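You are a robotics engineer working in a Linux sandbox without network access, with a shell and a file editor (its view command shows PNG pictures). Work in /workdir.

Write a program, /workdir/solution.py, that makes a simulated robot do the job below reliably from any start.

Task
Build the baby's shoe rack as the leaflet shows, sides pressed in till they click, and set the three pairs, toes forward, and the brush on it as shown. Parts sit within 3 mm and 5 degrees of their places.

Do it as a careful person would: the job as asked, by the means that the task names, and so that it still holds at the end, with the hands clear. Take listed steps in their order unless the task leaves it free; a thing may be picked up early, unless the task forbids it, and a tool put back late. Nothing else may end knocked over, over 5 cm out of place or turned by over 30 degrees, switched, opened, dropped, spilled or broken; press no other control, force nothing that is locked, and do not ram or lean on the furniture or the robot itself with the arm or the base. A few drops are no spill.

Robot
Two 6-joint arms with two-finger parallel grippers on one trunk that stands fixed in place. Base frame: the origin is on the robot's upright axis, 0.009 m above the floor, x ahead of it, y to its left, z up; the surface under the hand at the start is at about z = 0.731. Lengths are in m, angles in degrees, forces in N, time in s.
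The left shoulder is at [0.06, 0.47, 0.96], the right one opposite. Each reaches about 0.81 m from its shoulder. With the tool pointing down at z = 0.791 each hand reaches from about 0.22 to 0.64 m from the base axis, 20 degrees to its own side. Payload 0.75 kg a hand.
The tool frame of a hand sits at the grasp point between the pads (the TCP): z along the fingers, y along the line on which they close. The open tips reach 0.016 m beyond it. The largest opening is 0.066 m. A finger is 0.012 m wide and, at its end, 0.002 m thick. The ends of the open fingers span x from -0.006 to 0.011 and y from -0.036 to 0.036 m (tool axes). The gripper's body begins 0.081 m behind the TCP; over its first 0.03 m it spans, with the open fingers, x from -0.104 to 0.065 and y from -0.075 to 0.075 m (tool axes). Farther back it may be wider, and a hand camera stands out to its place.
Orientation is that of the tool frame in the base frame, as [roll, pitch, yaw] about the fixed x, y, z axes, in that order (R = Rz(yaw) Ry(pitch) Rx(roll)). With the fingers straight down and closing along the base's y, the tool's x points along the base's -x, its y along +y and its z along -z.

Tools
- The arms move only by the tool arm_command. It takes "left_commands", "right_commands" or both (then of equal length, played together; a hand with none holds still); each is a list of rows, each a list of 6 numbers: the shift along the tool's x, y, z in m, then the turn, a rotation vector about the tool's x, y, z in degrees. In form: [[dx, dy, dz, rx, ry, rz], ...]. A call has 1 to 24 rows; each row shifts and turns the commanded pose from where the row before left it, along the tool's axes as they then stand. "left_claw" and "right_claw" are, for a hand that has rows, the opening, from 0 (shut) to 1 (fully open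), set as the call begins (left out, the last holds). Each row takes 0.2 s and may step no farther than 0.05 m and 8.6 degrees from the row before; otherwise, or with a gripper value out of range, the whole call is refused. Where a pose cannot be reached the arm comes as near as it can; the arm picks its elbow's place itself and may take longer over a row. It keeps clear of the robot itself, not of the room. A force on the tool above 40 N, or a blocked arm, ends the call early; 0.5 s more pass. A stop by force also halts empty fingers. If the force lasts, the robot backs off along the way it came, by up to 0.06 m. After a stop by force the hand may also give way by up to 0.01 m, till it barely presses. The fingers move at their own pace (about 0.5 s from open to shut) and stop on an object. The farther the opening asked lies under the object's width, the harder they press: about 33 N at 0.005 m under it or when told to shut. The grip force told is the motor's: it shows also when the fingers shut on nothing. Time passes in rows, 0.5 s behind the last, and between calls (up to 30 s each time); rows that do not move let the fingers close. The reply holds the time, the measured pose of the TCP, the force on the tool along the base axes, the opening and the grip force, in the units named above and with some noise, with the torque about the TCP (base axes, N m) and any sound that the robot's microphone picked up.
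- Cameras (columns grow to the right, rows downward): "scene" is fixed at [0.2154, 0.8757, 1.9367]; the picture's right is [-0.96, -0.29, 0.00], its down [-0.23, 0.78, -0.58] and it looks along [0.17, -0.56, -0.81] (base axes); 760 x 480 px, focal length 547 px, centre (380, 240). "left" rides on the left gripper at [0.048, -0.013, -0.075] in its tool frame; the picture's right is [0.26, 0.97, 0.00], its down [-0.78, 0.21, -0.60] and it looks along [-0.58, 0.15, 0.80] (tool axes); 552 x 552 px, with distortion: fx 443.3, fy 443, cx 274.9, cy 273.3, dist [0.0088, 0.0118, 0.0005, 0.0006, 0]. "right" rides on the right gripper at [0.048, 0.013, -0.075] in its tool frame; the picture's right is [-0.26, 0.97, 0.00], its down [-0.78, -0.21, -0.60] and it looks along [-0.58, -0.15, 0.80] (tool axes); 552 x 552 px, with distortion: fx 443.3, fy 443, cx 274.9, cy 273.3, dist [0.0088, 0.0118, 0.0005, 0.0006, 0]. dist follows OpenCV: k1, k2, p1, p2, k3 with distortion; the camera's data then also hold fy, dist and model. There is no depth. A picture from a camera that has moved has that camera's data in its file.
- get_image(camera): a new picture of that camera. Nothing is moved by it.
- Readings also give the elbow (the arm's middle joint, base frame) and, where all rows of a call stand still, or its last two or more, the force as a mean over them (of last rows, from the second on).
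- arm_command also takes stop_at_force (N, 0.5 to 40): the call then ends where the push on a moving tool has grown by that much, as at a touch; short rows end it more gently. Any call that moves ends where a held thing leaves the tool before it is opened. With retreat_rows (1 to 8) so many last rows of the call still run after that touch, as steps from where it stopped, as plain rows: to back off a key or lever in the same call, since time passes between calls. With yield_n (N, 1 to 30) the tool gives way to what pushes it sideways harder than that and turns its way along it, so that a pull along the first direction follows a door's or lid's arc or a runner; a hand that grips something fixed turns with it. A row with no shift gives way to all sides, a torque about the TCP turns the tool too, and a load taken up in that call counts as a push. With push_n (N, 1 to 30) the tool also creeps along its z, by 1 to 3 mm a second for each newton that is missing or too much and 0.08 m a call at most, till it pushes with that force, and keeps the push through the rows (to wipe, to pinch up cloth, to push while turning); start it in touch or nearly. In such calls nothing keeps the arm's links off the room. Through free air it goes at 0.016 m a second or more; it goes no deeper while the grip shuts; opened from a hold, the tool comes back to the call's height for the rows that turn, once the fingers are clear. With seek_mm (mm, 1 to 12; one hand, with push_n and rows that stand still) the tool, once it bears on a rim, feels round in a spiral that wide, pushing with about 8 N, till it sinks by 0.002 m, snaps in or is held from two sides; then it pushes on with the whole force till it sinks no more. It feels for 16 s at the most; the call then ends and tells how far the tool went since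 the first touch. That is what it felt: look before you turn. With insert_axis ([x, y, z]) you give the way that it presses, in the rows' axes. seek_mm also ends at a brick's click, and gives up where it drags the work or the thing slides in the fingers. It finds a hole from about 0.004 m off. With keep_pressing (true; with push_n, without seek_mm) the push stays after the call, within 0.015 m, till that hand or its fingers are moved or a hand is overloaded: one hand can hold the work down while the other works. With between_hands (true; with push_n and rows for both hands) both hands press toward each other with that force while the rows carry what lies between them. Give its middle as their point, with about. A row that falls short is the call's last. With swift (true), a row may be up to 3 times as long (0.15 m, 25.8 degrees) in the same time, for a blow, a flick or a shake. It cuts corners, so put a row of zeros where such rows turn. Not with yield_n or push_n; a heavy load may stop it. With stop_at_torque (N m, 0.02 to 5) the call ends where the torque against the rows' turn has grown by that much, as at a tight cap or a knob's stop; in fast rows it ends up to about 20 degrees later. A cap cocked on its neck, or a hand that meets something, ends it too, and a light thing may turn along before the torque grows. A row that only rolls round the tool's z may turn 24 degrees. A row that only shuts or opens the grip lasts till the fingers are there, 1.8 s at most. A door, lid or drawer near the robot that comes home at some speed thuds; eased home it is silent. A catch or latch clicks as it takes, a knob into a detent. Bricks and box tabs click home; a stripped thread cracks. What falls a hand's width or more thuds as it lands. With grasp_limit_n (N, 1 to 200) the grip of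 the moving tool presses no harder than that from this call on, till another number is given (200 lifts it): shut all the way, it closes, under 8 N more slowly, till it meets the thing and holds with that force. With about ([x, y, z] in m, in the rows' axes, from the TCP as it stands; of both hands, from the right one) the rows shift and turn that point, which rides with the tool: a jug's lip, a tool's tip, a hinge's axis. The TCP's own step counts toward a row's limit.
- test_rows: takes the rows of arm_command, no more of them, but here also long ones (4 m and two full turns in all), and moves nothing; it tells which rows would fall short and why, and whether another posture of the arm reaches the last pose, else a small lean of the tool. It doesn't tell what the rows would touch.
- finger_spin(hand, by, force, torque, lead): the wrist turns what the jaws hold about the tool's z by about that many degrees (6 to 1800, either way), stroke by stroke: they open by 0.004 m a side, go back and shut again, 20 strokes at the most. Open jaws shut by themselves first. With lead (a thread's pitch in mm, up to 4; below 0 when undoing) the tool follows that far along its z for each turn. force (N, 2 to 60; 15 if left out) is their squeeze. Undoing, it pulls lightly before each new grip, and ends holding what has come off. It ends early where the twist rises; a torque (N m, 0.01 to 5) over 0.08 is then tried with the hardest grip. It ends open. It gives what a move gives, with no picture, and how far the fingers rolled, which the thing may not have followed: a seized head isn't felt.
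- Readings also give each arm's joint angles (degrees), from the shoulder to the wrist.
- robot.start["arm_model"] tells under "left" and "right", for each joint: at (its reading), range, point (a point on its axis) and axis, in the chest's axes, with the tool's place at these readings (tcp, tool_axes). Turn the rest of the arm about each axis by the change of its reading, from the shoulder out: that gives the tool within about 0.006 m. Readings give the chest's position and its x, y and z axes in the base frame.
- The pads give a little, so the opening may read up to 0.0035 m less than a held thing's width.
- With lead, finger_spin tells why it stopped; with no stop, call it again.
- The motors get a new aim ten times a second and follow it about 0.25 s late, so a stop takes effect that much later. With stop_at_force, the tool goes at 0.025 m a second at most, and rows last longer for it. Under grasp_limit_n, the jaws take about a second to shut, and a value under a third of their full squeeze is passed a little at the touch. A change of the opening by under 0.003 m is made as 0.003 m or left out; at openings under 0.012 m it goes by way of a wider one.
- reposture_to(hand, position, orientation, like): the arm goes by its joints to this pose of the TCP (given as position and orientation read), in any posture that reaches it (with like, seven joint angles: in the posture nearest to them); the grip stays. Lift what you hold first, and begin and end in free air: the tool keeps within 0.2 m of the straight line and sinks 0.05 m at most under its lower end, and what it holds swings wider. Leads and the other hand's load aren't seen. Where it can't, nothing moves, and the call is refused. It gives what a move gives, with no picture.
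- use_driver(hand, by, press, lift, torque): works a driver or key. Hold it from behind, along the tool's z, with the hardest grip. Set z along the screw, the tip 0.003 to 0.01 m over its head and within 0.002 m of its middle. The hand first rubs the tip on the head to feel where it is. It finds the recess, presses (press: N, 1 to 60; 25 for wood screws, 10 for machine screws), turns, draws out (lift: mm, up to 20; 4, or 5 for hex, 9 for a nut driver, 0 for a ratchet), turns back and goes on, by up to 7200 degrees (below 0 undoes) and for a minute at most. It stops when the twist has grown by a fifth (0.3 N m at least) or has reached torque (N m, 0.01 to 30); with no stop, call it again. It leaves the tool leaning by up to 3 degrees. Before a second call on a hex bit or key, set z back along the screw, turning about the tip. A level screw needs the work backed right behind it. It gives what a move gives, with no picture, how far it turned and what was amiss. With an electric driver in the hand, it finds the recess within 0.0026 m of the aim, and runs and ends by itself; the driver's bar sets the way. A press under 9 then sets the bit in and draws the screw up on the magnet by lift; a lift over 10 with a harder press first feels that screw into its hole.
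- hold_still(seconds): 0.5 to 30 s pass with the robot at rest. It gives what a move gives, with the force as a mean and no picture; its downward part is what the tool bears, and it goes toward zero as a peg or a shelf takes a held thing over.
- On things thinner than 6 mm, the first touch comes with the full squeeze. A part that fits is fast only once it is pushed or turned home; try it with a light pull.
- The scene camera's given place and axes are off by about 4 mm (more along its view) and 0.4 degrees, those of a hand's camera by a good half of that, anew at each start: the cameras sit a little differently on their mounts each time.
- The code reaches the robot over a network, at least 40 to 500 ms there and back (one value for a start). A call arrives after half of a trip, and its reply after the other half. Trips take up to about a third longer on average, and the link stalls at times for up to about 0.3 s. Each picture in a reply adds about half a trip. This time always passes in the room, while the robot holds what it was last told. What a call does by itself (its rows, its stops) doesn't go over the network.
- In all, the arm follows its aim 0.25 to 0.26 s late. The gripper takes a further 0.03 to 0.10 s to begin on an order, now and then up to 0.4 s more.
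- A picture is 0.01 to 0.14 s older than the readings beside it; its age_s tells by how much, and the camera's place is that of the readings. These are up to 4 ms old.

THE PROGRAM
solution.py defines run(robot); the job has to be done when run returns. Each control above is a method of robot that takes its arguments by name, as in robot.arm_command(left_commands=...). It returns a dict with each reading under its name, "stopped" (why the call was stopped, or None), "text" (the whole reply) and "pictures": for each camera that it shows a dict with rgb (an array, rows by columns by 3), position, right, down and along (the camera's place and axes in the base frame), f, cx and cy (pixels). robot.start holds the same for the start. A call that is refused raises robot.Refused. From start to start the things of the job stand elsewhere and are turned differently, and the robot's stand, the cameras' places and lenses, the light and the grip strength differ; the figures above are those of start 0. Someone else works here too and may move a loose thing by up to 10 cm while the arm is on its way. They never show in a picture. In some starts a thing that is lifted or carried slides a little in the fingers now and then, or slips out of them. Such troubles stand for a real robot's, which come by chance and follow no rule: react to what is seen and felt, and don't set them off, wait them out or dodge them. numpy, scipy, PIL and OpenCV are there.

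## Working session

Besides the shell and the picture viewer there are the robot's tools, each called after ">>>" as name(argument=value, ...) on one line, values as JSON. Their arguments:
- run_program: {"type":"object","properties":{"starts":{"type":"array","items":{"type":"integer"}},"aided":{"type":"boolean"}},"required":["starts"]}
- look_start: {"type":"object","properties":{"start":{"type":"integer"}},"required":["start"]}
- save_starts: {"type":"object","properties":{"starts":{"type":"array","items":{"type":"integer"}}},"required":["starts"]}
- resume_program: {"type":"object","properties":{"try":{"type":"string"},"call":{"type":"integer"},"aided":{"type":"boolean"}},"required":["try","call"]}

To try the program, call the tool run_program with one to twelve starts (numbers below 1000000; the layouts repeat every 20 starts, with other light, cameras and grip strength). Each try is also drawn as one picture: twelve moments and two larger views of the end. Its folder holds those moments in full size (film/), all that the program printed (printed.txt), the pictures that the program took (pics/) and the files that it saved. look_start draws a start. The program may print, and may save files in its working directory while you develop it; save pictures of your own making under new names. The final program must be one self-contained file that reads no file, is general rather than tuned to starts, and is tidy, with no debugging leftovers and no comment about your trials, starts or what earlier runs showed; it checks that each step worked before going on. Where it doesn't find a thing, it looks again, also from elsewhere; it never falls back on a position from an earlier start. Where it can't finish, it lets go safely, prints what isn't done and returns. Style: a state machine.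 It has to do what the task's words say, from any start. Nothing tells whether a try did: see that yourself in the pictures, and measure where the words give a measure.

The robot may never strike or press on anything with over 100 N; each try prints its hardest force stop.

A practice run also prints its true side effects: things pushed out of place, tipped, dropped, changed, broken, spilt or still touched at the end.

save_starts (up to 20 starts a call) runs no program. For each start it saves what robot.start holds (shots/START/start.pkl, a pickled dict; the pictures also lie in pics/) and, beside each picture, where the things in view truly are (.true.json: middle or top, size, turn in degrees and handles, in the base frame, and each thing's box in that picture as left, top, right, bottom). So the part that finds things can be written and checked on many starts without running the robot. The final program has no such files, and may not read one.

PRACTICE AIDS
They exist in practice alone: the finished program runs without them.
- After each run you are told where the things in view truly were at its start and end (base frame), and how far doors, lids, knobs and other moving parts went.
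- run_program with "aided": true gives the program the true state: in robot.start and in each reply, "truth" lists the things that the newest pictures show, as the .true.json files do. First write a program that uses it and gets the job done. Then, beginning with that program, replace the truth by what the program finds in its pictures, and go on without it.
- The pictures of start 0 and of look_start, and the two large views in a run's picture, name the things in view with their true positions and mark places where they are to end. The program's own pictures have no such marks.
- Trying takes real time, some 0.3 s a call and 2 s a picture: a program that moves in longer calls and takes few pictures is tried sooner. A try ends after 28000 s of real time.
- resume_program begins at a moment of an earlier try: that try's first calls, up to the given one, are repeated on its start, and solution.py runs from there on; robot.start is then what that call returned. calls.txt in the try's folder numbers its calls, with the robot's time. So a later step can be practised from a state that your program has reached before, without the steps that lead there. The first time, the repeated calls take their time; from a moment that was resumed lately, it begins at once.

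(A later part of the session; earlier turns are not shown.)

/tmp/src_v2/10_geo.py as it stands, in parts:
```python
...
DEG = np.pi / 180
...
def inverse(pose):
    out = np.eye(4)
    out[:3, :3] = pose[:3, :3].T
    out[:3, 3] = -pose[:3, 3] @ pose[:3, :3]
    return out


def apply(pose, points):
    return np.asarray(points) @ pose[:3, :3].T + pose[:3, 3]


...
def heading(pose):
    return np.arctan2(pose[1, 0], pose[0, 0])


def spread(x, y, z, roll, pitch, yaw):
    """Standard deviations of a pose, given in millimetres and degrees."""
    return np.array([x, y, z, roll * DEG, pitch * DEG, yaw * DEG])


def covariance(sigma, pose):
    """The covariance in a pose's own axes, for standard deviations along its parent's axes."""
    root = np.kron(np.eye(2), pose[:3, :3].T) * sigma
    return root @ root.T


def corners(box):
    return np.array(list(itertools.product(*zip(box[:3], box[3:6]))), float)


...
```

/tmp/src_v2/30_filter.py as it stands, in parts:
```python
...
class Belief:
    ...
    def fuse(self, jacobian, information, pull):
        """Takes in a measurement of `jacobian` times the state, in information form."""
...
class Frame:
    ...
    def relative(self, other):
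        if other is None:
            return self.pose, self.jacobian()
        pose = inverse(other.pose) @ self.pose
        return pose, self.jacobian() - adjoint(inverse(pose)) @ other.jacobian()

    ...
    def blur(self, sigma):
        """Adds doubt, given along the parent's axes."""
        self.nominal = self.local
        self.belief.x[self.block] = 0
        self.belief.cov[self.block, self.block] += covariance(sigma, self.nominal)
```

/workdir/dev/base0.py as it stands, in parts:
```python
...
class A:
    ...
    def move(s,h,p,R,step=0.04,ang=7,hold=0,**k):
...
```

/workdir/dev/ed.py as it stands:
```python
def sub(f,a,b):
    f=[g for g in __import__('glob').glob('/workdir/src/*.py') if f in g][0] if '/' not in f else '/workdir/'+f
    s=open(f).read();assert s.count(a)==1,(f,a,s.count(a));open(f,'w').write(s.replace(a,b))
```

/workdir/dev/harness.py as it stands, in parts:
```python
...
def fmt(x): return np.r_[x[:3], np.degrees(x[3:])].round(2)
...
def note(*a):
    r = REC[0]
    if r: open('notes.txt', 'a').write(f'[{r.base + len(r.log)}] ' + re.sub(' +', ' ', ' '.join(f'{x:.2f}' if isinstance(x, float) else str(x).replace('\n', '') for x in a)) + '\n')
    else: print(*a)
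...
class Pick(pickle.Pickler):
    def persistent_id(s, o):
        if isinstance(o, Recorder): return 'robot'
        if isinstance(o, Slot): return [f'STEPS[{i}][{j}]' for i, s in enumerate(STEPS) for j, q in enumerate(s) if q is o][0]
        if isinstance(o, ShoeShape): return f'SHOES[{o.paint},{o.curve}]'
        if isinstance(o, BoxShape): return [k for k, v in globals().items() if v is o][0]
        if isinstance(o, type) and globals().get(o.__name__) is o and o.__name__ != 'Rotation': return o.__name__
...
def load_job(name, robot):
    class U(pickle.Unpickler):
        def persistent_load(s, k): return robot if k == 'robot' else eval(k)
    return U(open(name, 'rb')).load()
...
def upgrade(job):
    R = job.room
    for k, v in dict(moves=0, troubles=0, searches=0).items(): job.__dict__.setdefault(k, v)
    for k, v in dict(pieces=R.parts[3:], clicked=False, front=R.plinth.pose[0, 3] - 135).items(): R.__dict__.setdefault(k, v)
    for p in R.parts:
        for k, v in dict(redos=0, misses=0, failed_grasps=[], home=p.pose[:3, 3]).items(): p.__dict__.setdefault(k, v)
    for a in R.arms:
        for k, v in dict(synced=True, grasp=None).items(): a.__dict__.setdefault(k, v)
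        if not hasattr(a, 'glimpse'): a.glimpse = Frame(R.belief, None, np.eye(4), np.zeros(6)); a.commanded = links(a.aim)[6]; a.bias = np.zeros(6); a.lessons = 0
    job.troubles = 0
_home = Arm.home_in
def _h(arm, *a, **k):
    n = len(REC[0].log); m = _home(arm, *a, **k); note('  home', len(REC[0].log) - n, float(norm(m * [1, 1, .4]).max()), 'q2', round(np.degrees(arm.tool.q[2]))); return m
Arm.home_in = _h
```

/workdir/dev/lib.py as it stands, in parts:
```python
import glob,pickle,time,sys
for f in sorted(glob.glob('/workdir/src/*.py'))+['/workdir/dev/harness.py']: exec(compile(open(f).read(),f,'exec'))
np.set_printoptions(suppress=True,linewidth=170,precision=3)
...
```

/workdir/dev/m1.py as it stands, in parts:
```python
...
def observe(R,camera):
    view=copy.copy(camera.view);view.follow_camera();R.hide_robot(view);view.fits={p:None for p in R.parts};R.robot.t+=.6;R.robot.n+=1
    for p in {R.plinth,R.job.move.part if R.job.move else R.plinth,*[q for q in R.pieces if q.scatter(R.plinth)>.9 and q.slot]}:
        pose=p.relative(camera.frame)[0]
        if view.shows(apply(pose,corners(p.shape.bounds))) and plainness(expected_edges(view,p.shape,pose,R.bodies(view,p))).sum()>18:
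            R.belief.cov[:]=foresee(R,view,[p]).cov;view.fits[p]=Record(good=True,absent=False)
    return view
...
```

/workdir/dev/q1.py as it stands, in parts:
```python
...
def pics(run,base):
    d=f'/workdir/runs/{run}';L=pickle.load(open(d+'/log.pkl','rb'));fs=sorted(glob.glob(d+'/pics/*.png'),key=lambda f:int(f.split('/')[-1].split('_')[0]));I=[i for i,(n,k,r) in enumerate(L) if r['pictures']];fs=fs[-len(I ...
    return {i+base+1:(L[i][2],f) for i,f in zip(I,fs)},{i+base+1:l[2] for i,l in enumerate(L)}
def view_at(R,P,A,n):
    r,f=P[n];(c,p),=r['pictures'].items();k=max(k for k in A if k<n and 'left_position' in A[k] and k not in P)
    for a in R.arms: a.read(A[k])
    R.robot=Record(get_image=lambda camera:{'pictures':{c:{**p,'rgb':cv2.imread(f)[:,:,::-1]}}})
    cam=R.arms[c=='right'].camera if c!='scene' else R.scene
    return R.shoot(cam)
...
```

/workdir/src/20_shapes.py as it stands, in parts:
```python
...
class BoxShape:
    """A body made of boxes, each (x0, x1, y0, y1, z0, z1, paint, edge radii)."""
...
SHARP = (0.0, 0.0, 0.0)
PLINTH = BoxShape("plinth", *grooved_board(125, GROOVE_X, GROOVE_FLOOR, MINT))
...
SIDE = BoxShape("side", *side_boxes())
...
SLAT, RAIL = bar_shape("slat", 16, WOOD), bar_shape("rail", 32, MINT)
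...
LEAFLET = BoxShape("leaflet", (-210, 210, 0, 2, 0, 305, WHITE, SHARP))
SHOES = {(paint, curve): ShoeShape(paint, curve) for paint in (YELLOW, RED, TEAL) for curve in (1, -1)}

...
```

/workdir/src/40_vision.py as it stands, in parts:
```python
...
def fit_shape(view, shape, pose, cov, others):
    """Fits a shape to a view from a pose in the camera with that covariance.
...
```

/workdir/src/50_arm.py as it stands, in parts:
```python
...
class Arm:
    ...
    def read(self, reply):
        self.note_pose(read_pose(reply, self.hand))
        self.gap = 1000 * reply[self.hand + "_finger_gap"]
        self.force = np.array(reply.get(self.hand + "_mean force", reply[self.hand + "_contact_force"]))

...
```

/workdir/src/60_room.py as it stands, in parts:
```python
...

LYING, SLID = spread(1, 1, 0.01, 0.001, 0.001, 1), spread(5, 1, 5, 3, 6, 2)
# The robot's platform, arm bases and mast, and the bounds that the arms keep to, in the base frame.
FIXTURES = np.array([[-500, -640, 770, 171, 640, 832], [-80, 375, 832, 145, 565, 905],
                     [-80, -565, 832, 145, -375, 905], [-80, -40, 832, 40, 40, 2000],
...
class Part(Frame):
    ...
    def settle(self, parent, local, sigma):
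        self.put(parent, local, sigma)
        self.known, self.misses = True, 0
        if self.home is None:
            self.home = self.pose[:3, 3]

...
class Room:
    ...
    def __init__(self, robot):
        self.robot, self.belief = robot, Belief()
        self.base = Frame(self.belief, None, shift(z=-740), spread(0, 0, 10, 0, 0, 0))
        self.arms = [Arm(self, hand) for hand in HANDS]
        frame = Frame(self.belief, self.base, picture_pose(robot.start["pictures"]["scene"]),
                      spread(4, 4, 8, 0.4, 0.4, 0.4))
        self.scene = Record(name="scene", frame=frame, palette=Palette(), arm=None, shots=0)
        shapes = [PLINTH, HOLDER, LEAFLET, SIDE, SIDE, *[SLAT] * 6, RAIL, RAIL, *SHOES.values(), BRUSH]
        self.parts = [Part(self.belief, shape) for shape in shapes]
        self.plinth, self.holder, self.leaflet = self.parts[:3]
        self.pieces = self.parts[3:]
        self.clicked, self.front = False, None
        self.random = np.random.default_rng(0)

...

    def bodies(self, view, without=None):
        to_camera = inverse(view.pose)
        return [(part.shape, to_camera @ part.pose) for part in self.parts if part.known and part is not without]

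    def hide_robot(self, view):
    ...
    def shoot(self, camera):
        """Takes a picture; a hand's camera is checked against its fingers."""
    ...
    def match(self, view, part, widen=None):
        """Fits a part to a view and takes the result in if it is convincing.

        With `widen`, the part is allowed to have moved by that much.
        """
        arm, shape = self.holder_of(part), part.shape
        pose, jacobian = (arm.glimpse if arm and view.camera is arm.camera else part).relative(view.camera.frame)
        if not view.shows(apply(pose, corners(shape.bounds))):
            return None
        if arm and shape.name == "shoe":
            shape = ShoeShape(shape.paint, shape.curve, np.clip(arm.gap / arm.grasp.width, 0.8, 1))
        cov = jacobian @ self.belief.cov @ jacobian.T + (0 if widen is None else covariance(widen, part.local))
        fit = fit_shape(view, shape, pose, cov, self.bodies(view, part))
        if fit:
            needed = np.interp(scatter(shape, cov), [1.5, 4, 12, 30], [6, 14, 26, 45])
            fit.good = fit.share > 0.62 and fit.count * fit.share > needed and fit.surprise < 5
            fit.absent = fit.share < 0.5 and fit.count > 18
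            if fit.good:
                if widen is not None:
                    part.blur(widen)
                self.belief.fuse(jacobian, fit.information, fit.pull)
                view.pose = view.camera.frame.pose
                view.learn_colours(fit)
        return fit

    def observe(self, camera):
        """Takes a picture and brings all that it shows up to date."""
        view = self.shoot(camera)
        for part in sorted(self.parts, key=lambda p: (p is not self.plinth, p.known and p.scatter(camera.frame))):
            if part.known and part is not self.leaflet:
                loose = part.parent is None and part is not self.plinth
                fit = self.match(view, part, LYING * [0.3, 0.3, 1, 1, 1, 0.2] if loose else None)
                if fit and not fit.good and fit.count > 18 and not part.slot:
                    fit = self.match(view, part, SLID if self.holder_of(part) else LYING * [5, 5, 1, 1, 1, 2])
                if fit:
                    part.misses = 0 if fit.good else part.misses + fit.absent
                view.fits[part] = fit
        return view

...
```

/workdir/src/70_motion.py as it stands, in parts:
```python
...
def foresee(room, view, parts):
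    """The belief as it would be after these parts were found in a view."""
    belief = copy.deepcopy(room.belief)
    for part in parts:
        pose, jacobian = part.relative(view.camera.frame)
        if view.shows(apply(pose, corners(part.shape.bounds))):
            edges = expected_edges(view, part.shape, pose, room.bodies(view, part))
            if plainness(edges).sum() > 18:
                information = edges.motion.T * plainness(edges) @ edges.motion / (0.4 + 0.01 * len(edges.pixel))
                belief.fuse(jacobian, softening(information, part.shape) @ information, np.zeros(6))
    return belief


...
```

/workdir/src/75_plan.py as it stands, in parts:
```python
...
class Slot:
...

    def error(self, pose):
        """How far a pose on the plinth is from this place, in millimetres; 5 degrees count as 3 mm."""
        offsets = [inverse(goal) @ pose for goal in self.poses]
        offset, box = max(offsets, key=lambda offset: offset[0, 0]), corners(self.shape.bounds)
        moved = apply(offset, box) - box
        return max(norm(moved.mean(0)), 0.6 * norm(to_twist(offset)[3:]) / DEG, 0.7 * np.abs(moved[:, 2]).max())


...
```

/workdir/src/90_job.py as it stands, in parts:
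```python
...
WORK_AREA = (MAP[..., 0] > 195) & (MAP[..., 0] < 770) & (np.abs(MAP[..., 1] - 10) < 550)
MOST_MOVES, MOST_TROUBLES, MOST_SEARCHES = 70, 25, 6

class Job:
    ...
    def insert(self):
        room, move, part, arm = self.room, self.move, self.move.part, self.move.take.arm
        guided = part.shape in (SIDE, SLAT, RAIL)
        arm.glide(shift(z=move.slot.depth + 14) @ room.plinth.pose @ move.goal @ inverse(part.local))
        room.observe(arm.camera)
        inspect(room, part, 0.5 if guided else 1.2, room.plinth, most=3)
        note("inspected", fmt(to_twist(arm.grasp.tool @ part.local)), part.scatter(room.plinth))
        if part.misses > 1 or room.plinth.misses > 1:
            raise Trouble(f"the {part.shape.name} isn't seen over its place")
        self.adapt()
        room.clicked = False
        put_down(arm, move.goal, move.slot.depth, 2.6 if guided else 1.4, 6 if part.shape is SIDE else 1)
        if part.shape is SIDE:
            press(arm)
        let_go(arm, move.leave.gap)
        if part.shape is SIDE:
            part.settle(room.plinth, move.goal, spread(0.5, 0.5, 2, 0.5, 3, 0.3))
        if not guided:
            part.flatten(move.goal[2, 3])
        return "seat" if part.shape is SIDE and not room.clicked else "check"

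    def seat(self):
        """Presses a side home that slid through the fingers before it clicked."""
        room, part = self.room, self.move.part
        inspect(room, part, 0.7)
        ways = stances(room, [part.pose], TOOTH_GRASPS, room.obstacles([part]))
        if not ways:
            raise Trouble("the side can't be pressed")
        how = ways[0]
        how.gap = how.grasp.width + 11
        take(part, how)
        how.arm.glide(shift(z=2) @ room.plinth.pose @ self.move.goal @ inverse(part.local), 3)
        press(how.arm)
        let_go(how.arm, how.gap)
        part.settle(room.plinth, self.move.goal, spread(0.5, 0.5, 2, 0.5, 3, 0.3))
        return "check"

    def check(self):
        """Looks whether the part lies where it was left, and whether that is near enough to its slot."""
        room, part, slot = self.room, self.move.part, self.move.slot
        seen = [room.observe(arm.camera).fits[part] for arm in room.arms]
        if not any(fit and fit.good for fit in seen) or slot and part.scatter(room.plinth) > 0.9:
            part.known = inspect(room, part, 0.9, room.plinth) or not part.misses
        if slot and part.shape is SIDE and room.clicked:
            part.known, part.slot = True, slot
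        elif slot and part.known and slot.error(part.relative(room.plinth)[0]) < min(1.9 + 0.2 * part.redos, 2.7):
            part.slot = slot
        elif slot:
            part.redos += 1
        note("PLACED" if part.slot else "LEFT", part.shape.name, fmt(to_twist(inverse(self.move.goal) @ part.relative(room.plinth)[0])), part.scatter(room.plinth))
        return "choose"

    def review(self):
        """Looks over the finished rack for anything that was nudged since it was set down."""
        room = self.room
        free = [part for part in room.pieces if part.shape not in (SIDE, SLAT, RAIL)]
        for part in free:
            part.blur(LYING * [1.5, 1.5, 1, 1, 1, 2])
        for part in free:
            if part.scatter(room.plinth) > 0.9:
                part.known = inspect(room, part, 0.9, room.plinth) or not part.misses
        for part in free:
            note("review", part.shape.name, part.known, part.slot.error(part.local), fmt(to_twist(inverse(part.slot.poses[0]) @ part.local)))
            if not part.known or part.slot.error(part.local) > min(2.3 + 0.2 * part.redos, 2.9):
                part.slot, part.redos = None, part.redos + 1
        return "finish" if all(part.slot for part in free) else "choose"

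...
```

View /tmp/a.png

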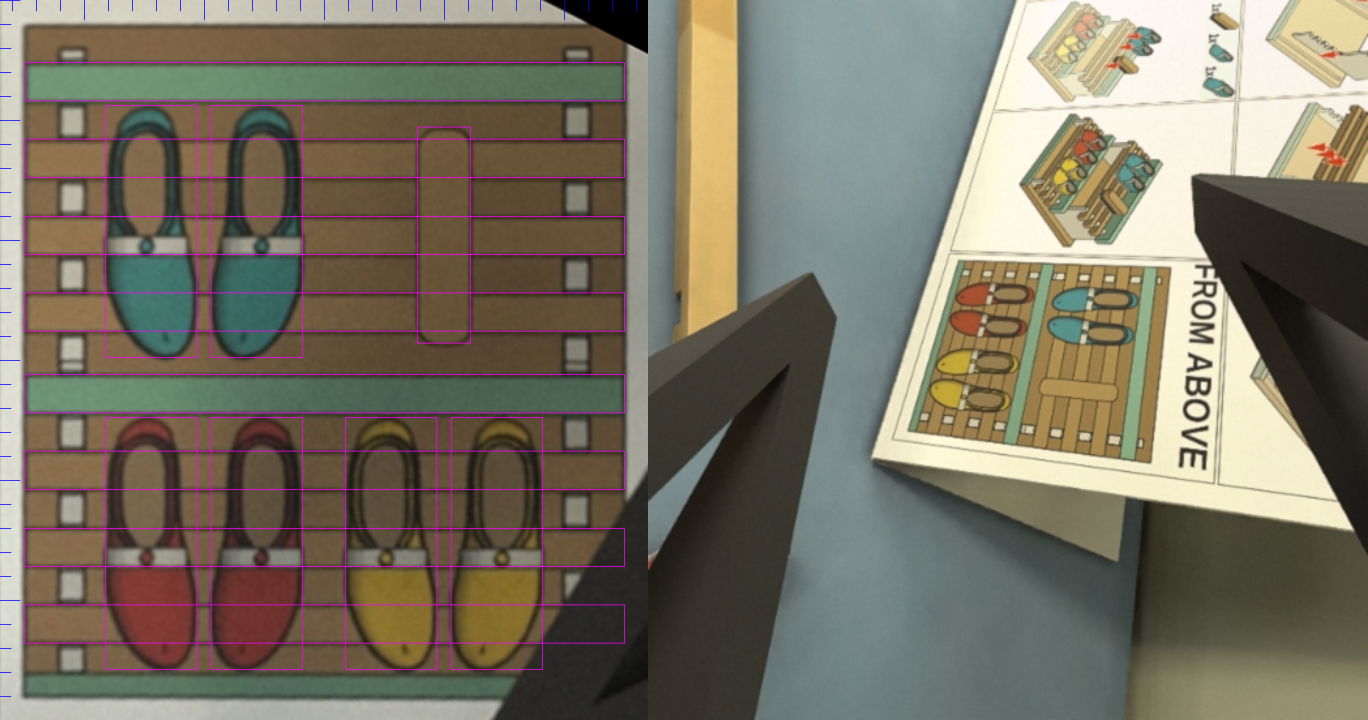

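```bash
cd /workdir/dev; pkill -f m1.py; cat > /tmp/e.py <<'E'
from ed import sub
sub('60_room','LYING, SLID = spread(1, 1, 0.01, 0.001, 0.001, 1), spread(5, 1, 5, 3, 6, 2)\n','LYING, SLID = spread(1, 1, 0.01, 0.001, 0.001, 1), spread(5, 1, 5, 3, 6, 2)\nPUSHED = LYING * [12, 12, 1, 1, 1, 3]\n')
sub('60_room','        self.clicked, self.front = False, None\n','        self.rack, self.clicked, self.front = PLINTH, False, None\n')
sub('60_room','''    def bodies(self, view, without=None):
        to_camera = inverse(view.pose)
        return [(part.shape, to_camera @ part.pose) for part in self.parts if part.known and part is not without]
''','''    def bodies(self, view, without=()):
        to_camera = inverse(view.pose)
        return [(part.shape, to_camera @ part.pose) for part in self.parts if part.known and part not in without]

    def built(self):
        return [self.plinth] + [part for part in self.pieces if part.slot and part.shape in GUIDED]

    def fill(self, slot, part):
        """Notes that a part is in its slot, and brings the shape of the whole rack up to date."""
        part.slot = slot
        if part.shape in GUIDED:
            boxes = [(apply(member.relative(self.plinth)[0], (box[:3] + box[3:]) / 2), (box[3:] - box[:3]) / 2, paint)
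                     for member in self.built() for box, paint in zip(member.shape.boxes, member.shape.paints)]
            self.rack = BoxShape("rack", *[(*np.column_stack([middle - half, middle + half]).ravel(), paint, SHARP)
                                           for middle, half, paint in boxes])
''')
sub('60_room','self.bodies(view, part))','self.bodies(view, [part]))')
sub('70_motion','room.bodies(view, part))','room.bodies(view, [part]))')
sub('dev/m1.py','R.bodies(view,p)','R.bodies(view,[p])')
sub('60_room','''    def observe(self, camera):
        """Takes a picture and brings all that it shows up to date."""
        view = self.shoot(camera)
''','''    def track_rack(self, view):
        """Notices if the rack has been pushed, by fitting it as a whole."""
        pose, jacobian = self.plinth.relative(view.camera.frame)
        cov, others = jacobian @ self.belief.cov @ jacobian.T, self.bodies(view, self.built())
        still = fit_shape(view, self.rack, pose, cov, others)
        if still and still.count > 30 and still.share < 0.9:
            moved = fit_shape(view, self.rack, pose, cov + covariance(PUSHED, self.plinth.local), others)
            note("  rack", still.count, still.share, moved and moved.share, moved and fmt(moved.twist))
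            if moved and moved.share > max(0.72, still.share + 0.07):
                self.plinth.blur(PUSHED)
                self.belief.fuse(jacobian, moved.information / 9, moved.pull / 9)

    def observe(self, camera):
        """Takes a picture and brings all that it shows up to date."""
        view = self.shoot(camera)
        if self.plinth.known:
            self.track_rack(view)
''')
sub('60_room','if fit and not fit.good and fit.count > 18 and not part.slot:','if fit and not fit.good and fit.count > 18 and not part.slot and part is not self.plinth:')
sub('20_shapes','SHOES = {','GUIDED = (SIDE, SLAT, RAIL)\nSHOES = {')
sub('90_job','guided = part.shape in (SIDE, SLAT, RAIL)','guided = part.shape in GUIDED')
sub('90_job','part.shape not in (SIDE, SLAT, RAIL)','part.shape not in GUIDED')
sub('90_job','''        if part.shape is SIDE:
            part.settle(room.plinth, move.goal, spread(0.5, 0.5, 2, 0.5, 3, 0.3))
        if not guided:
            part.flatten''','''        if guided:
            part.settle(room.plinth, move.slot.nearest(move.goal), SEATED)
        else:
            part.flatten''')
sub('90_job','self.move.goal, spread(0.5, 0.5, 2, 0.5, 3, 0.3))','self.move.goal, SEATED)')
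sub('90_job','MOST_MOVES, ','SEATED = spread(0.7, 0.7, 2.5, 0.7, 1.5, 0.3)\nMOST_MOVES, ')
sub('75_plan','''    def error(self, pose):''','''    def nearest(self, pose):
        return max(self.poses, key=lambda goal: goal[:3, 0] @ pose[:3, 0])

    def error(self, pose):''')
sub('75_plan','''        offsets = [inverse(goal) @ pose for goal in self.poses]
        offset, box = max(offsets, key=lambda offset: offset[0, 0]), corners(self.shape.bounds)
''','''        offset, box = inverse(self.nearest(pose)) @ pose, corners(self.shape.bounds)
''')
sub('90_job','''        if slot and part.shape is SIDE and room.clicked:
            part.known, part.slot = True, slot
        elif slot and part.known and slot.error(part.relative(room.plinth)[0]) < min(1.9 + 0.2 * part.redos, 2.7):
            part.slot = slot
        elif slot:
''','''        allowed = 2.7 if part.shape in GUIDED else min(1.9 + 0.2 * part.redos, 2.7)
        if slot and part.shape is SIDE and room.clicked:
            part.known, allowed = True, np.inf
        if slot and part.known and slot.error(part.relative(room.plinth)[0]) < allowed:
            room.fill(slot, part)
        elif slot:
''')
sub('dev/harness.py','    job.troubles = 0\n','''    job.troubles = 0
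    R.rack = PLINTH
    if len(R.built()) > 1: R.fill(R.built()[1].slot, R.built()[1])
''')
sub('dev/harness.py',"if isinstance(o, BoxShape): return [k for k, v in globals().items() if v is o][0]","if isinstance(o, BoxShape): return ([k for k, v in globals().items() if v is o] + ['PLINTH'])[0]")
E
python3 - <<'E'
import sys; sys.path.insert(0,'/workdir/dev'); exec(open('/tmp/e.py').read())
E
cat > q2.py <<'E'
from q1 import *
import lib
P,A=pics('021_start6',486);J=load_job('/workdir/runs/021_start6/job0526.pkl',None);t=time.time();upgrade(J);R=J.room;print(time.time()-t,len(R.rack.point));R.parts[12].known=False
for n in sorted(P):
    if 504<=n<=564:
        v=view_at(R,P,A,n);t=time.time();print(n,end=' ');R.track_rack(v);print('   ',(inverse(R.base.pose)@R.plinth.pose)[:2,3].round(1),round(heading(R.plinth.pose)/DEG,1),round(time.time()-t,2))
E
python3 q2.py | tr '\n' '~' | sed 's/~    / /g' | tr '~' '\n' | sed -E 's/(\.[0-9]{2})[0-9]+/\1/g; s/ +/ /g'
```

```text
0.15 6056
504 rack 61.75 0.74 0.71 [ 0.37 -0.11 -0.45 0.01 0.04 0.11] [442.8 12.1] -81.1 0.07
506 rack 49.25 0.79 0.75 [ 0.53 -0.15 -0.32 0.01 0.02 -0.25] [442.8 12.1] -81.1 0.07
508 rack 323.75 0.78 0.77 [-0.5 -0.1 -0.28 -0.01 -0.02 0.06] [442.8 12.1] -81.1 0.11
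511 rack 413.0 0.80 0.76 [-0.41 -0.07 -0.13 -0. -0.01 -0.12] [442.8 12.1] -81.1 0.14
514 rack 53.75 0.72 0.72 [ 0.75 0.07 0.1 -0.03 -0.02 -0.08] [442.8 12.1] -81.1 0.06
515 rack 403.75 0.84 0.78 [-0.42 -0.08 -0.13 -0. -0.01 -0.12] [442.8 12.1] -81.1 0.13
525 rack 73.75 0.85 0.80 [-0.25 -0.2 -0.34 0.01 0.03 -0.16] [442.8 12.1] -81.1 0.06
526 rack 432.0 0.88 0.84 [-0.37 -0.01 -0.11 -0. -0.01 -0.13] [442.8 12.1] -81.1 0.15
528 rack 198.0 0.86 0.84 [-0.34 -0.11 -0.43 -0.05 -0.03 -0.13] [442.8 12.1] -81.1 0.09
530 rack 165.25 0.81 0.83 [-0.09 0.03 -0.44 -0.02 0.02 -0.13] [442.8 12.1] -81.1 0.08
534 rack 85.75 0.78 0.78 [-0.15 -0.01 -0.27 0. 0.03 -0.09] [442.8 12.1] -81.1 0.06
537 rack 36.5 0.63 0.62 [ 1.21 0.41 0.35 -0. -0.04 -0.04] [442.8 12.1] -81.1 0.05
539 rack 50.5 0.49 0.61 [-9.87 1.58 -0.74 -0.04 0.07 -0.73] [442.8 12.1] -81.1 0.07
541 rack 66.0 0.12 0.53 [-10.57 -6.7 -0.89 0. 0.11 -4.41] [442.8 12.1] -81.1 0.09
543 rack 48.0 0.26 0.57 [-5.27 -6.97 -0.64 -0.04 0.07 -4.3 ] [442.8 12.1] -81.1 0.07
546 rack 247.25 0.28 0.79 [-25.62 -4.98 -0.28 -0.02 -0.02 -4.49] [434.3 36.6] -85.5 0.19
548 [434.3 36.6] -85.5 0.03
552 rack 33.75 0.83 0.73 [ 5.75 -0.16 -0.08 -0.02 0.01 0.07] [434.3 36.6] -85.5 0.07
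553 [434.3 36.6] -85.5 0.03
560 rack 413.5 0.86 0.85 [-0.19 0.22 -0.22 0.01 -0.02 -0.03] [434.3 36.6] -85.5 0.14
563 rack 34.25 0.84 0.83 [ 1.17 -0.48 -0.1 -0.02 0.01 0.1 ] [434.3 36.6] -85.5 0.07
564 rack 409.75 0.85 0.84 [-0.34 0.34 -0.25 0.01 -0.03 -0.04] [434.3 36.6] -85.5 0.14
```

```bash
cd /workdir && wc -l src/*.py && ls dev && ls -d runs/* 2>/dev/null | tail -5; ls
```

```text
  148 src/10_geo.py
  185 src/20_shapes.py
   84 src/30_filter.py
  229 src/40_vision.py
  205 src/50_arm.py
  311 src/60_room.py
  198 src/70_motion.py
  247 src/75_plan.py
  132 src/80_skills.py
  217 src/90_job.py
 1956 total
a1.py
a2.py
above.npy
b1.py
ba4.pkl
base0.py
crop.py
d1.py
d2.py
d3.py
e1.py
e2.py
e3.py
e4.py
ed.py
f1.py
f2.py
f3.py
fing.npy
g1.py
g2.py
geo0.py
h1.py
harness.py
hy_006_start12_left.npy
hy_006_start12_right.npy
hy_006_start2_left.npy
hy_006_start2_right.npy
hy_006_start7_left.npy
hy_006_start7_right.npy
j1.py
j2.py
j3.py
j4.py
j5.py
j6.py
k1.py
k2.py
k3.py
k_006_start12.pkl
k_006_start2.pkl
k_006_start7.pkl
kin0.py
lay.py
lib.py
look0.py
m1.py
mk.sh
mont.py
p1.py
p2.pkl
p2.py
p3.py
plot.py
poses4.pkl
q1.py
q2.py
rect.py
run_body.py
run_dev.py
run_ik.py
run_lim.py
run_survey.py
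s1.py
s2.py
sheet.py
t1.py
t2.py
t3.py
t4.py
t5.py
t6.py
tr.py
v.py
v_006_start12.pkl
v_006_start2.pkl
v_006_start7.pkl
vis0.py
x1.py
runs/017_start6
runs/018_start6
runs/019_start6
runs/020_start6
runs/021_start6
dev
pics
runs
shots
solution.py
src
start0
```

```bash
cd /workdir && cat src/90_job.py
```

```text
# --------------------------------------------------------------------- job

WORK_AREA = (MAP[..., 0] > 195) & (MAP[..., 0] < 770) & (np.abs(MAP[..., 1] - 10) < 550)
SEATED = spread(0.7, 0.7, 2.5, 0.7, 1.5, 0.3)
MOST_MOVES, MOST_TROUBLES, MOST_SEARCHES = 70, 25, 6


class Job:
    """The state machine: each state is a method that returns the name of the next one."""

    def __init__(self, robot):
        self.room = Room(robot)
        self.views, self.move = [], None
        self.moves = self.troubles = self.searches = 0

    def start(self):
        for arm in self.room.arms:
            arm.reposture(arm.rest)
        self.overview = self.room.shoot(self.room.scene)
        return "find_plinth"

    def find_plinth(self):
        room, views = self.room, []
        room.discover([self.overview], [room.plinth], sigma=LYING * [8, 8, 1, 1, 1, 3])
        while not room.plinth.known and len(views) < 12:
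            sweep(room, views, norm(MAP - [420, 30]) < 150 + 30 * len(views), 1)
            room.discover(views[-1:], [room.plinth], sigma=spread(20, 20, 20, 4, 4, 5))
        if not room.plinth.known:
            raise Trouble("the plinth isn't to be seen")
        pose, doubt = room.plinth.pose, 30 if views else 15
        note("plinth", len(views), pose[:3, 3], heading(pose) / DEG)
        room.plinth.settle(None, shift(*pose[:2, 3]) @ turn(2, heading(pose)), np.zeros(6))
        room.base.blur(spread(doubt, doubt, 0, 0, 0, doubt / 8))
        room.front = pose[0, 3] - 135
        return "calibrate"

    def calibrate(self):
        room = self.room
        self.views = [view for arm in room.arms for view in calibrate(arm)[2:]]
        room.match(self.overview, room.plinth)
        self.overview.pose = room.scene.frame.pose
        room.discover_leaflet(self.overview)
        note("leaflet", room.leaflet.known, room.leaflet.pose[:3, 3])
        return "survey"

    def survey(self):
        """Looks for all that is missing: first round where it was last, then everywhere."""
        room, area = self.room, WORK_AREA
        if self.moves and self.searches % 3 < 2:
            area = np.any([norm(MAP - part.pose[:2, 3]) < 190 for part in room.missing()], 0) & (MAP[..., 0] > 185)
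        views, self.views = sweep(room, self.views, area, 12), []
        if not room.plinth.known:
            room.discover(views, [room.plinth])
        if not room.holder.known:
            room.holder.shape = FULL_HOLDER
            room.discover(views, [room.holder])
            room.holder.shape = HOLDER
            for side, x in zip(room.pieces, (-HOLDER_X, HOLDER_X)) if room.holder.known else ():
                side.settle(room.holder, shift(x, 0, HOLDER_FLOOR), spread(0.4, 0.6, 0.5, 0.05, 1, 0.1))
        missing = [part for part in room.pieces if not part.known and (part.shape is not SIDE or room.holder.known)]
        for _, group in itertools.groupby(missing, lambda part: (part.shape.name, part.shape.paint)):
            room.discover(views, list(group))
        note("missing", [i for i, p in enumerate(room.parts) if not p.known])
        self.searches = self.searches + 1 if room.missing() else 0
        return "choose" if self.searches < MOST_SEARCHES else "finish"

    def choose(self):
        """Settles what is in doubt, then plans the next move."""
        room = self.room
        for part in [room.plinth] + room.pieces:
            if part.known and part.misses > 1 and not part.slot and not room.holder_of(part):
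                part.known = inspect(room, part, np.inf)
        if room.missing():
            return "survey"
        filled = [part.slot for part in room.pieces]
        slots = next(filter(None, ([slot for slot in step if slot not in filled] for step in STEPS)), None)
        if not slots:
            return "review"
        self.move, self.moves = next(filter(None, moves_toward(room, slots)), None), self.moves + 1
        if not self.move or self.moves > MOST_MOVES:
            return "finish"
        self.move.goal = inverse(room.plinth.pose) @ self.move.leave.pose
        return "carry" if self.move.take.arm.held else "pick"

    def pick(self):
        part, how = self.move.part, self.move.take
        if not inspect(self.room, part, 0.6, arms=[how.arm], most=2) and part.misses:
            part.misses += 1
            return "choose"
        part.failed_grasps.append(how.grasp)
        take(part, how)
        rise(how.arm)
        part.failed_grasps.clear()
        return "carry"

    def adapt(self):
        """Fits the end of the move to the way in which the part has come to lie in the fingers."""
        room, move = self.room, self.move
        goals = [room.plinth.pose @ goal for goal in (move.slot.entries if move.slot else [move.goal])
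                 if goal[:3, 0] @ move.goal[:3, 0] > 0]
        leave = best_pair(takes_of(room, move.part), goals, room.obstacles([move.part]))[2]
        if leave:
            move.leave, move.goal = leave, inverse(room.plinth.pose) @ leave.pose

    def carry(self):
        room, move, arm = self.room, self.move, self.move.take.arm
        watch_load(arm, [arm.camera], 0.5)
        travel(arm, arm.joints(shift(z=APPROACH) @ room.plinth.pose @ move.goal @ inverse(move.part.local)))
        watch_load(arm, [arm.camera], 0.5)
        return "insert" if move.slot else "set_down"

    def set_down(self):
        move, arm = self.move, self.move.take.arm
        put_down(arm, move.goal, 6, 6)
        let_go(arm, move.leave.gap)
        move.part.flatten(move.leave.pose[2, 3])
        return "check"

    def insert(self):
        room, move, part, arm = self.room, self.move, self.move.part, self.move.take.arm
        guided = part.shape in GUIDED
        arm.glide(shift(z=move.slot.depth + 14) @ room.plinth.pose @ move.goal @ inverse(part.local))
        room.observe(arm.camera)
        inspect(room, part, 0.5 if guided else 1.2, room.plinth, most=3)
        note("inspected", fmt(to_twist(arm.grasp.tool @ part.local)), part.scatter(room.plinth))
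        if part.misses > 1 or room.plinth.misses > 1:
            raise Trouble(f"the {part.shape.name} isn't seen over its place")
        self.adapt()
        room.clicked = False
        put_down(arm, move.goal, move.slot.depth, 2.6 if guided else 1.4, 6 if part.shape is SIDE else 1)
        if part.shape is SIDE:
            press(arm)
        let_go(arm, move.leave.gap)
        if guided:
            part.settle(room.plinth, move.slot.nearest(move.goal), SEATED)
        else:
            part.flatten(move.goal[2, 3])
        return "seat" if part.shape is SIDE and not room.clicked else "check"

    def seat(self):
        """Presses a side home that slid through the fingers before it clicked."""
        room, part = self.room, self.move.part
        inspect(room, part, 0.7)
        ways = stances(room, [part.pose], TOOTH_GRASPS, room.obstacles([part]))
        if not ways:
            raise Trouble("the side can't be pressed")
        how = ways[0]
        how.gap = how.grasp.width + 11
        take(part, how)
        how.arm.glide(shift(z=2) @ room.plinth.pose @ self.move.goal @ inverse(part.local), 3)
        press(how.arm)
        let_go(how.arm, how.gap)
        part.settle(room.plinth, self.move.goal, SEATED)
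        return "check"

    def check(self):
        """Looks whether the part lies where it was left, and whether that is near enough to its slot."""
        room, part, slot = self.room, self.move.part, self.move.slot
        seen = [room.observe(arm.camera).fits[part] for arm in room.arms]
        if not any(fit and fit.good for fit in seen) or slot and part.scatter(room.plinth) > 0.9:
            part.known = inspect(room, part, 0.9, room.plinth) or not part.misses
        allowed = 2.7 if part.shape in GUIDED else min(1.9 + 0.2 * part.redos, 2.7)
        if slot and part.shape is SIDE and room.clicked:
            part.known, allowed = True, np.inf
        if slot and part.known and slot.error(part.relative(room.plinth)[0]) < allowed:
            room.fill(slot, part)
        elif slot:
            part.redos += 1
        note("PLACED" if part.slot else "LEFT", part.shape.name, fmt(to_twist(inverse(self.move.goal) @ part.relative(room.plinth)[0])), part.scatter(room.plinth))
        return "choose"

    def review(self):
        """Looks over the finished rack for anything that was nudged since it was set down."""
        room = self.room
        free = [part for part in room.pieces if part.shape not in GUIDED]
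        for part in free:
            part.blur(LYING * [1.5, 1.5, 1, 1, 1, 2])
        for part in free:
            if part.scatter(room.plinth) > 0.9:
                part.known = inspect(room, part, 0.9, room.plinth) or not part.misses
        for part in free:
            note("review", part.shape.name, part.known, part.slot.error(part.local), fmt(to_twist(inverse(part.slot.poses[0]) @ part.local)))
            if not part.known or part.slot.error(part.local) > min(2.3 + 0.2 * part.redos, 2.9):
                part.slot, part.redos = None, part.redos + 1
        return "finish" if all(part.slot for part in free) else "choose"

    def recover(self):
        """Gets the hands into free air after a trouble, and notes a part that was lost."""
        for arm in self.room.arms:
            if arm.held:
                arm.grip(0)
                if not arm.holds():
                    arm.held.attach(None)
                    arm.held.misses, arm.held = 2, None
                    arm.grip(arm.gap + 6)
            if leeway_of(arm)(arm.target) < 15:
                rise(arm)
            if not arm.synced:
                arm.reposture(arm.target)
        return "choose"

    def finish(self):
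        for arm in self.room.arms:
            travel(arm, arm.rest)


def run(robot):
    job, state = Job(robot), "start"
    while state:
        try:
            state = getattr(job, state)()
        except Trouble as trouble:
            print(f"{state}: {trouble}")
            job.troubles += 1
            state = "recover" if job.troubles < MOST_TROUBLES else None if state == "finish" else "finish"
```

```bash
cd /workdir && cat src/80_skills.py
```

```text
# ------------------------------------------------------------------ skills

def rise(arm, height=APPROACH):
    """Goes straight up, as far as the arm can."""
    start, solve = arm.tool.frames(arm.target)[6], arm.tool.solver(DEG)
    path = [solve(shift(z=z) @ start) for z in height * np.array([0.04, 0.12, 0.25, 0.45, 0.7, 1])]
    arm.follow([arm.target] + [q for q in path if q is not None])


def confirm(arm, part):
    """Makes sure with the hand's camera that a part lies where it is thought to."""
    arm.room.observe(arm.camera)
    if part.misses:
        raise Trouble(f"the {part.shape.name} isn't where it was")


def take(part, how):
    """Comes down round a part and shuts the fingers on it."""
    arm = how.arm
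    travel(arm, arm.joints(shift(z=APPROACH) @ part.pose @ how.grasp.tool))
    confirm(arm, part)
    tool = part.pose @ how.grasp.tool
    tips = apply(tool, np.vstack(finger_points(FINGER_HULL[:4], how.gap)))
    over = apply(part.pose, corners(part.shape.bounds))[:, 2].max() - tips[:, 2].min() + 6
    arm.grip(how.gap, 1)
    arm.glide(shift(z=over + 4) @ tool, pause=0)
    miss = arm.home_in(shift(z=over) @ tool, corners([-15, 0, 16, 20, 0, 16]), 0.3 + how.play / 6)
    confirm(arm, part)
    arm.glide(tool, 5, pause=2)
    note("take", "hover miss", miss[0], "at grasp", fmt(to_twist(inverse(part.pose @ how.grasp.tool) @ arm.tool.pose)), arm.force)
    if arm.tool.pose[2, 3] > tool[2, 3] + 4.5:
        raise Trouble(f"the fingers don't get round the {part.shape.name}")
    part.attach(arm.tool)
    part.nominal = shift(y=-apply(part.local @ how.grasp.tool, FINGERTIP)[1]) @ part.nominal
    settling = spread(0.5, 1, 0.5, 1.5, 1, 1.5) + abs(how.grasp.roll) * spread(0.03, 0.1, 0.1, 0.5, 0.05, 0.05)
    part.blur(settling)
    arm.held, arm.grasp = part, copy.copy(how.grasp)
    arm.glimpse.put(part, np.eye(4), 2 * part.shape.error + spread(0.3, 0.3, 0.7, 0.5, 0.3, 0.1))
    arm.grip(0, 5)
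    note("closed", arm.gap, "of", how.grasp.width)
    watch_load(arm, [arm.camera], 0)
    part.blur(settling * [1, 0.3, 1, 1, 1, 0.3])


def check_hold(arm):
    if not arm.holds():
        raise Trouble(f"the {arm.hand} hand doesn't hold the {arm.held.shape.name}")


def watch_load(arm, cameras, slide=1.0):
    """Looks at the held part, which may have slid in the fingers."""
    check_hold(arm)
    arm.held.blur(slide * spread(2, 0.1, 2, 0.2, 2, 0.2))
    for camera in cameras:
        arm.room.observe(camera)
    note("in hand", fmt(to_twist(arm.grasp.tool @ arm.held.local)), arm.held.scatter(arm.tool), "gap", arm.gap)


def foot_of(shape):
    return corners(shape.bounds * [0.85, 0.95, 0, 0.85, 0.95, 0])


def stray(room, part, goal):
    """How far a part lies to the side of a pose on the plinth."""
    foot = foot_of(part.shape)
    return norm((apply(part.relative(room.plinth)[0], foot) - apply(goal, foot))[:, :2]).max()


def hold_over(arm, goal, height, tolerance):
    """Brings the held part right above a pose on the plinth, until the cameras agree that it is there."""
    room, part = arm.room, arm.held
    for _ in range(3):
        tool = shift(z=height) @ room.plinth.pose @ goal @ inverse(part.local)
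        arm.glide(shift(z=4) @ tool, pause=0)
        arm.home_in(tool, apply(part.local, foot_of(part.shape)), tolerance)
        watch_load(arm, [arm.camera, room.other(arm).camera], 0.2)
        note("over", stray(room, part, goal))
        if stray(room, part, goal) < tolerance + 0.7:
            break


def lower(arm, pose, enough):
    """Lowers the held part in short steps till it is `enough` above a pose; False if it catches."""
    tool, stalls = pose @ inverse(arm.held.local), 0

    def height():
        return apply(arm.tool.pose, FINGERTIP)[2] - apply(tool, FINGERTIP)[2]

    while height() > enough and stalls < (2 if height() > 2.5 else 1):
        before = height()
        arm.glide(shift(z=max(before - 5.5, -1.5)) @ tool, 3, pause=2)
        stalls = stalls + 1 if height() > before - 1.5 else 0
    note("lowered", height(), fmt(to_twist(inverse(pose) @ arm.held.pose)), arm.force)
    return height() < max(enough, 2.5)


def put_down(arm, goal, depth, tolerance, enough=1.0):
    """Sets the held part into a pose on the plinth, starting over if it catches or lands beside it."""
    room, part = arm.room, arm.held
    for attempt in range(4):
        hold_over(arm, goal, depth + 3, max(0.7, tolerance / 3))
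        if lower(arm, room.plinth.pose @ goal, enough) and stray(room, part, goal) < tolerance + 0.4 * attempt:
            return
        rise(arm, depth + 5)
        inspect(room, part, 0.5, room.plinth, most=1)
    raise Trouble(f"the {part.shape.name} doesn't go into its place")


def press(arm):
    """Pushes straight down, harder and harder, until something clicks or the fingers slip."""
    room, force, q, level = arm.room, 10, arm.tool.q, arm.tool.pose[2, 3]
    for _ in range(12):
        if room.clicked or arm.force[2] > 34 or norm(arm.force) > 36 or arm.tool.pose[2, 3] < level - 9:
            break
        arm.follow([q] * 2, push=force, pause=2)
        force += min(5, 37 - norm(arm.force))
    note("press", room.clicked, force, arm.force, arm.tool.pose[2, 3] - level)
    arm.follow([arm.tool.q], pause=2)
    room.plinth.blur(LYING * [0.5, 0.5, 0, 0, 0, 0.15])


def let_go(arm, gap):
    """Opens the fingers and draws them off upward."""
    part = arm.held
    arm.follow([arm.tool.q], pause=1)
    part.attach(arm.room.plinth if over_plinth(arm.room, part) else None)
    part.blur(spread(1, 1, 2, 2, 2, 1) * (1 if arm.grasp.firm else 3))
    arm.held = None
    arm.grip(gap, 4)
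    rise(arm)
```

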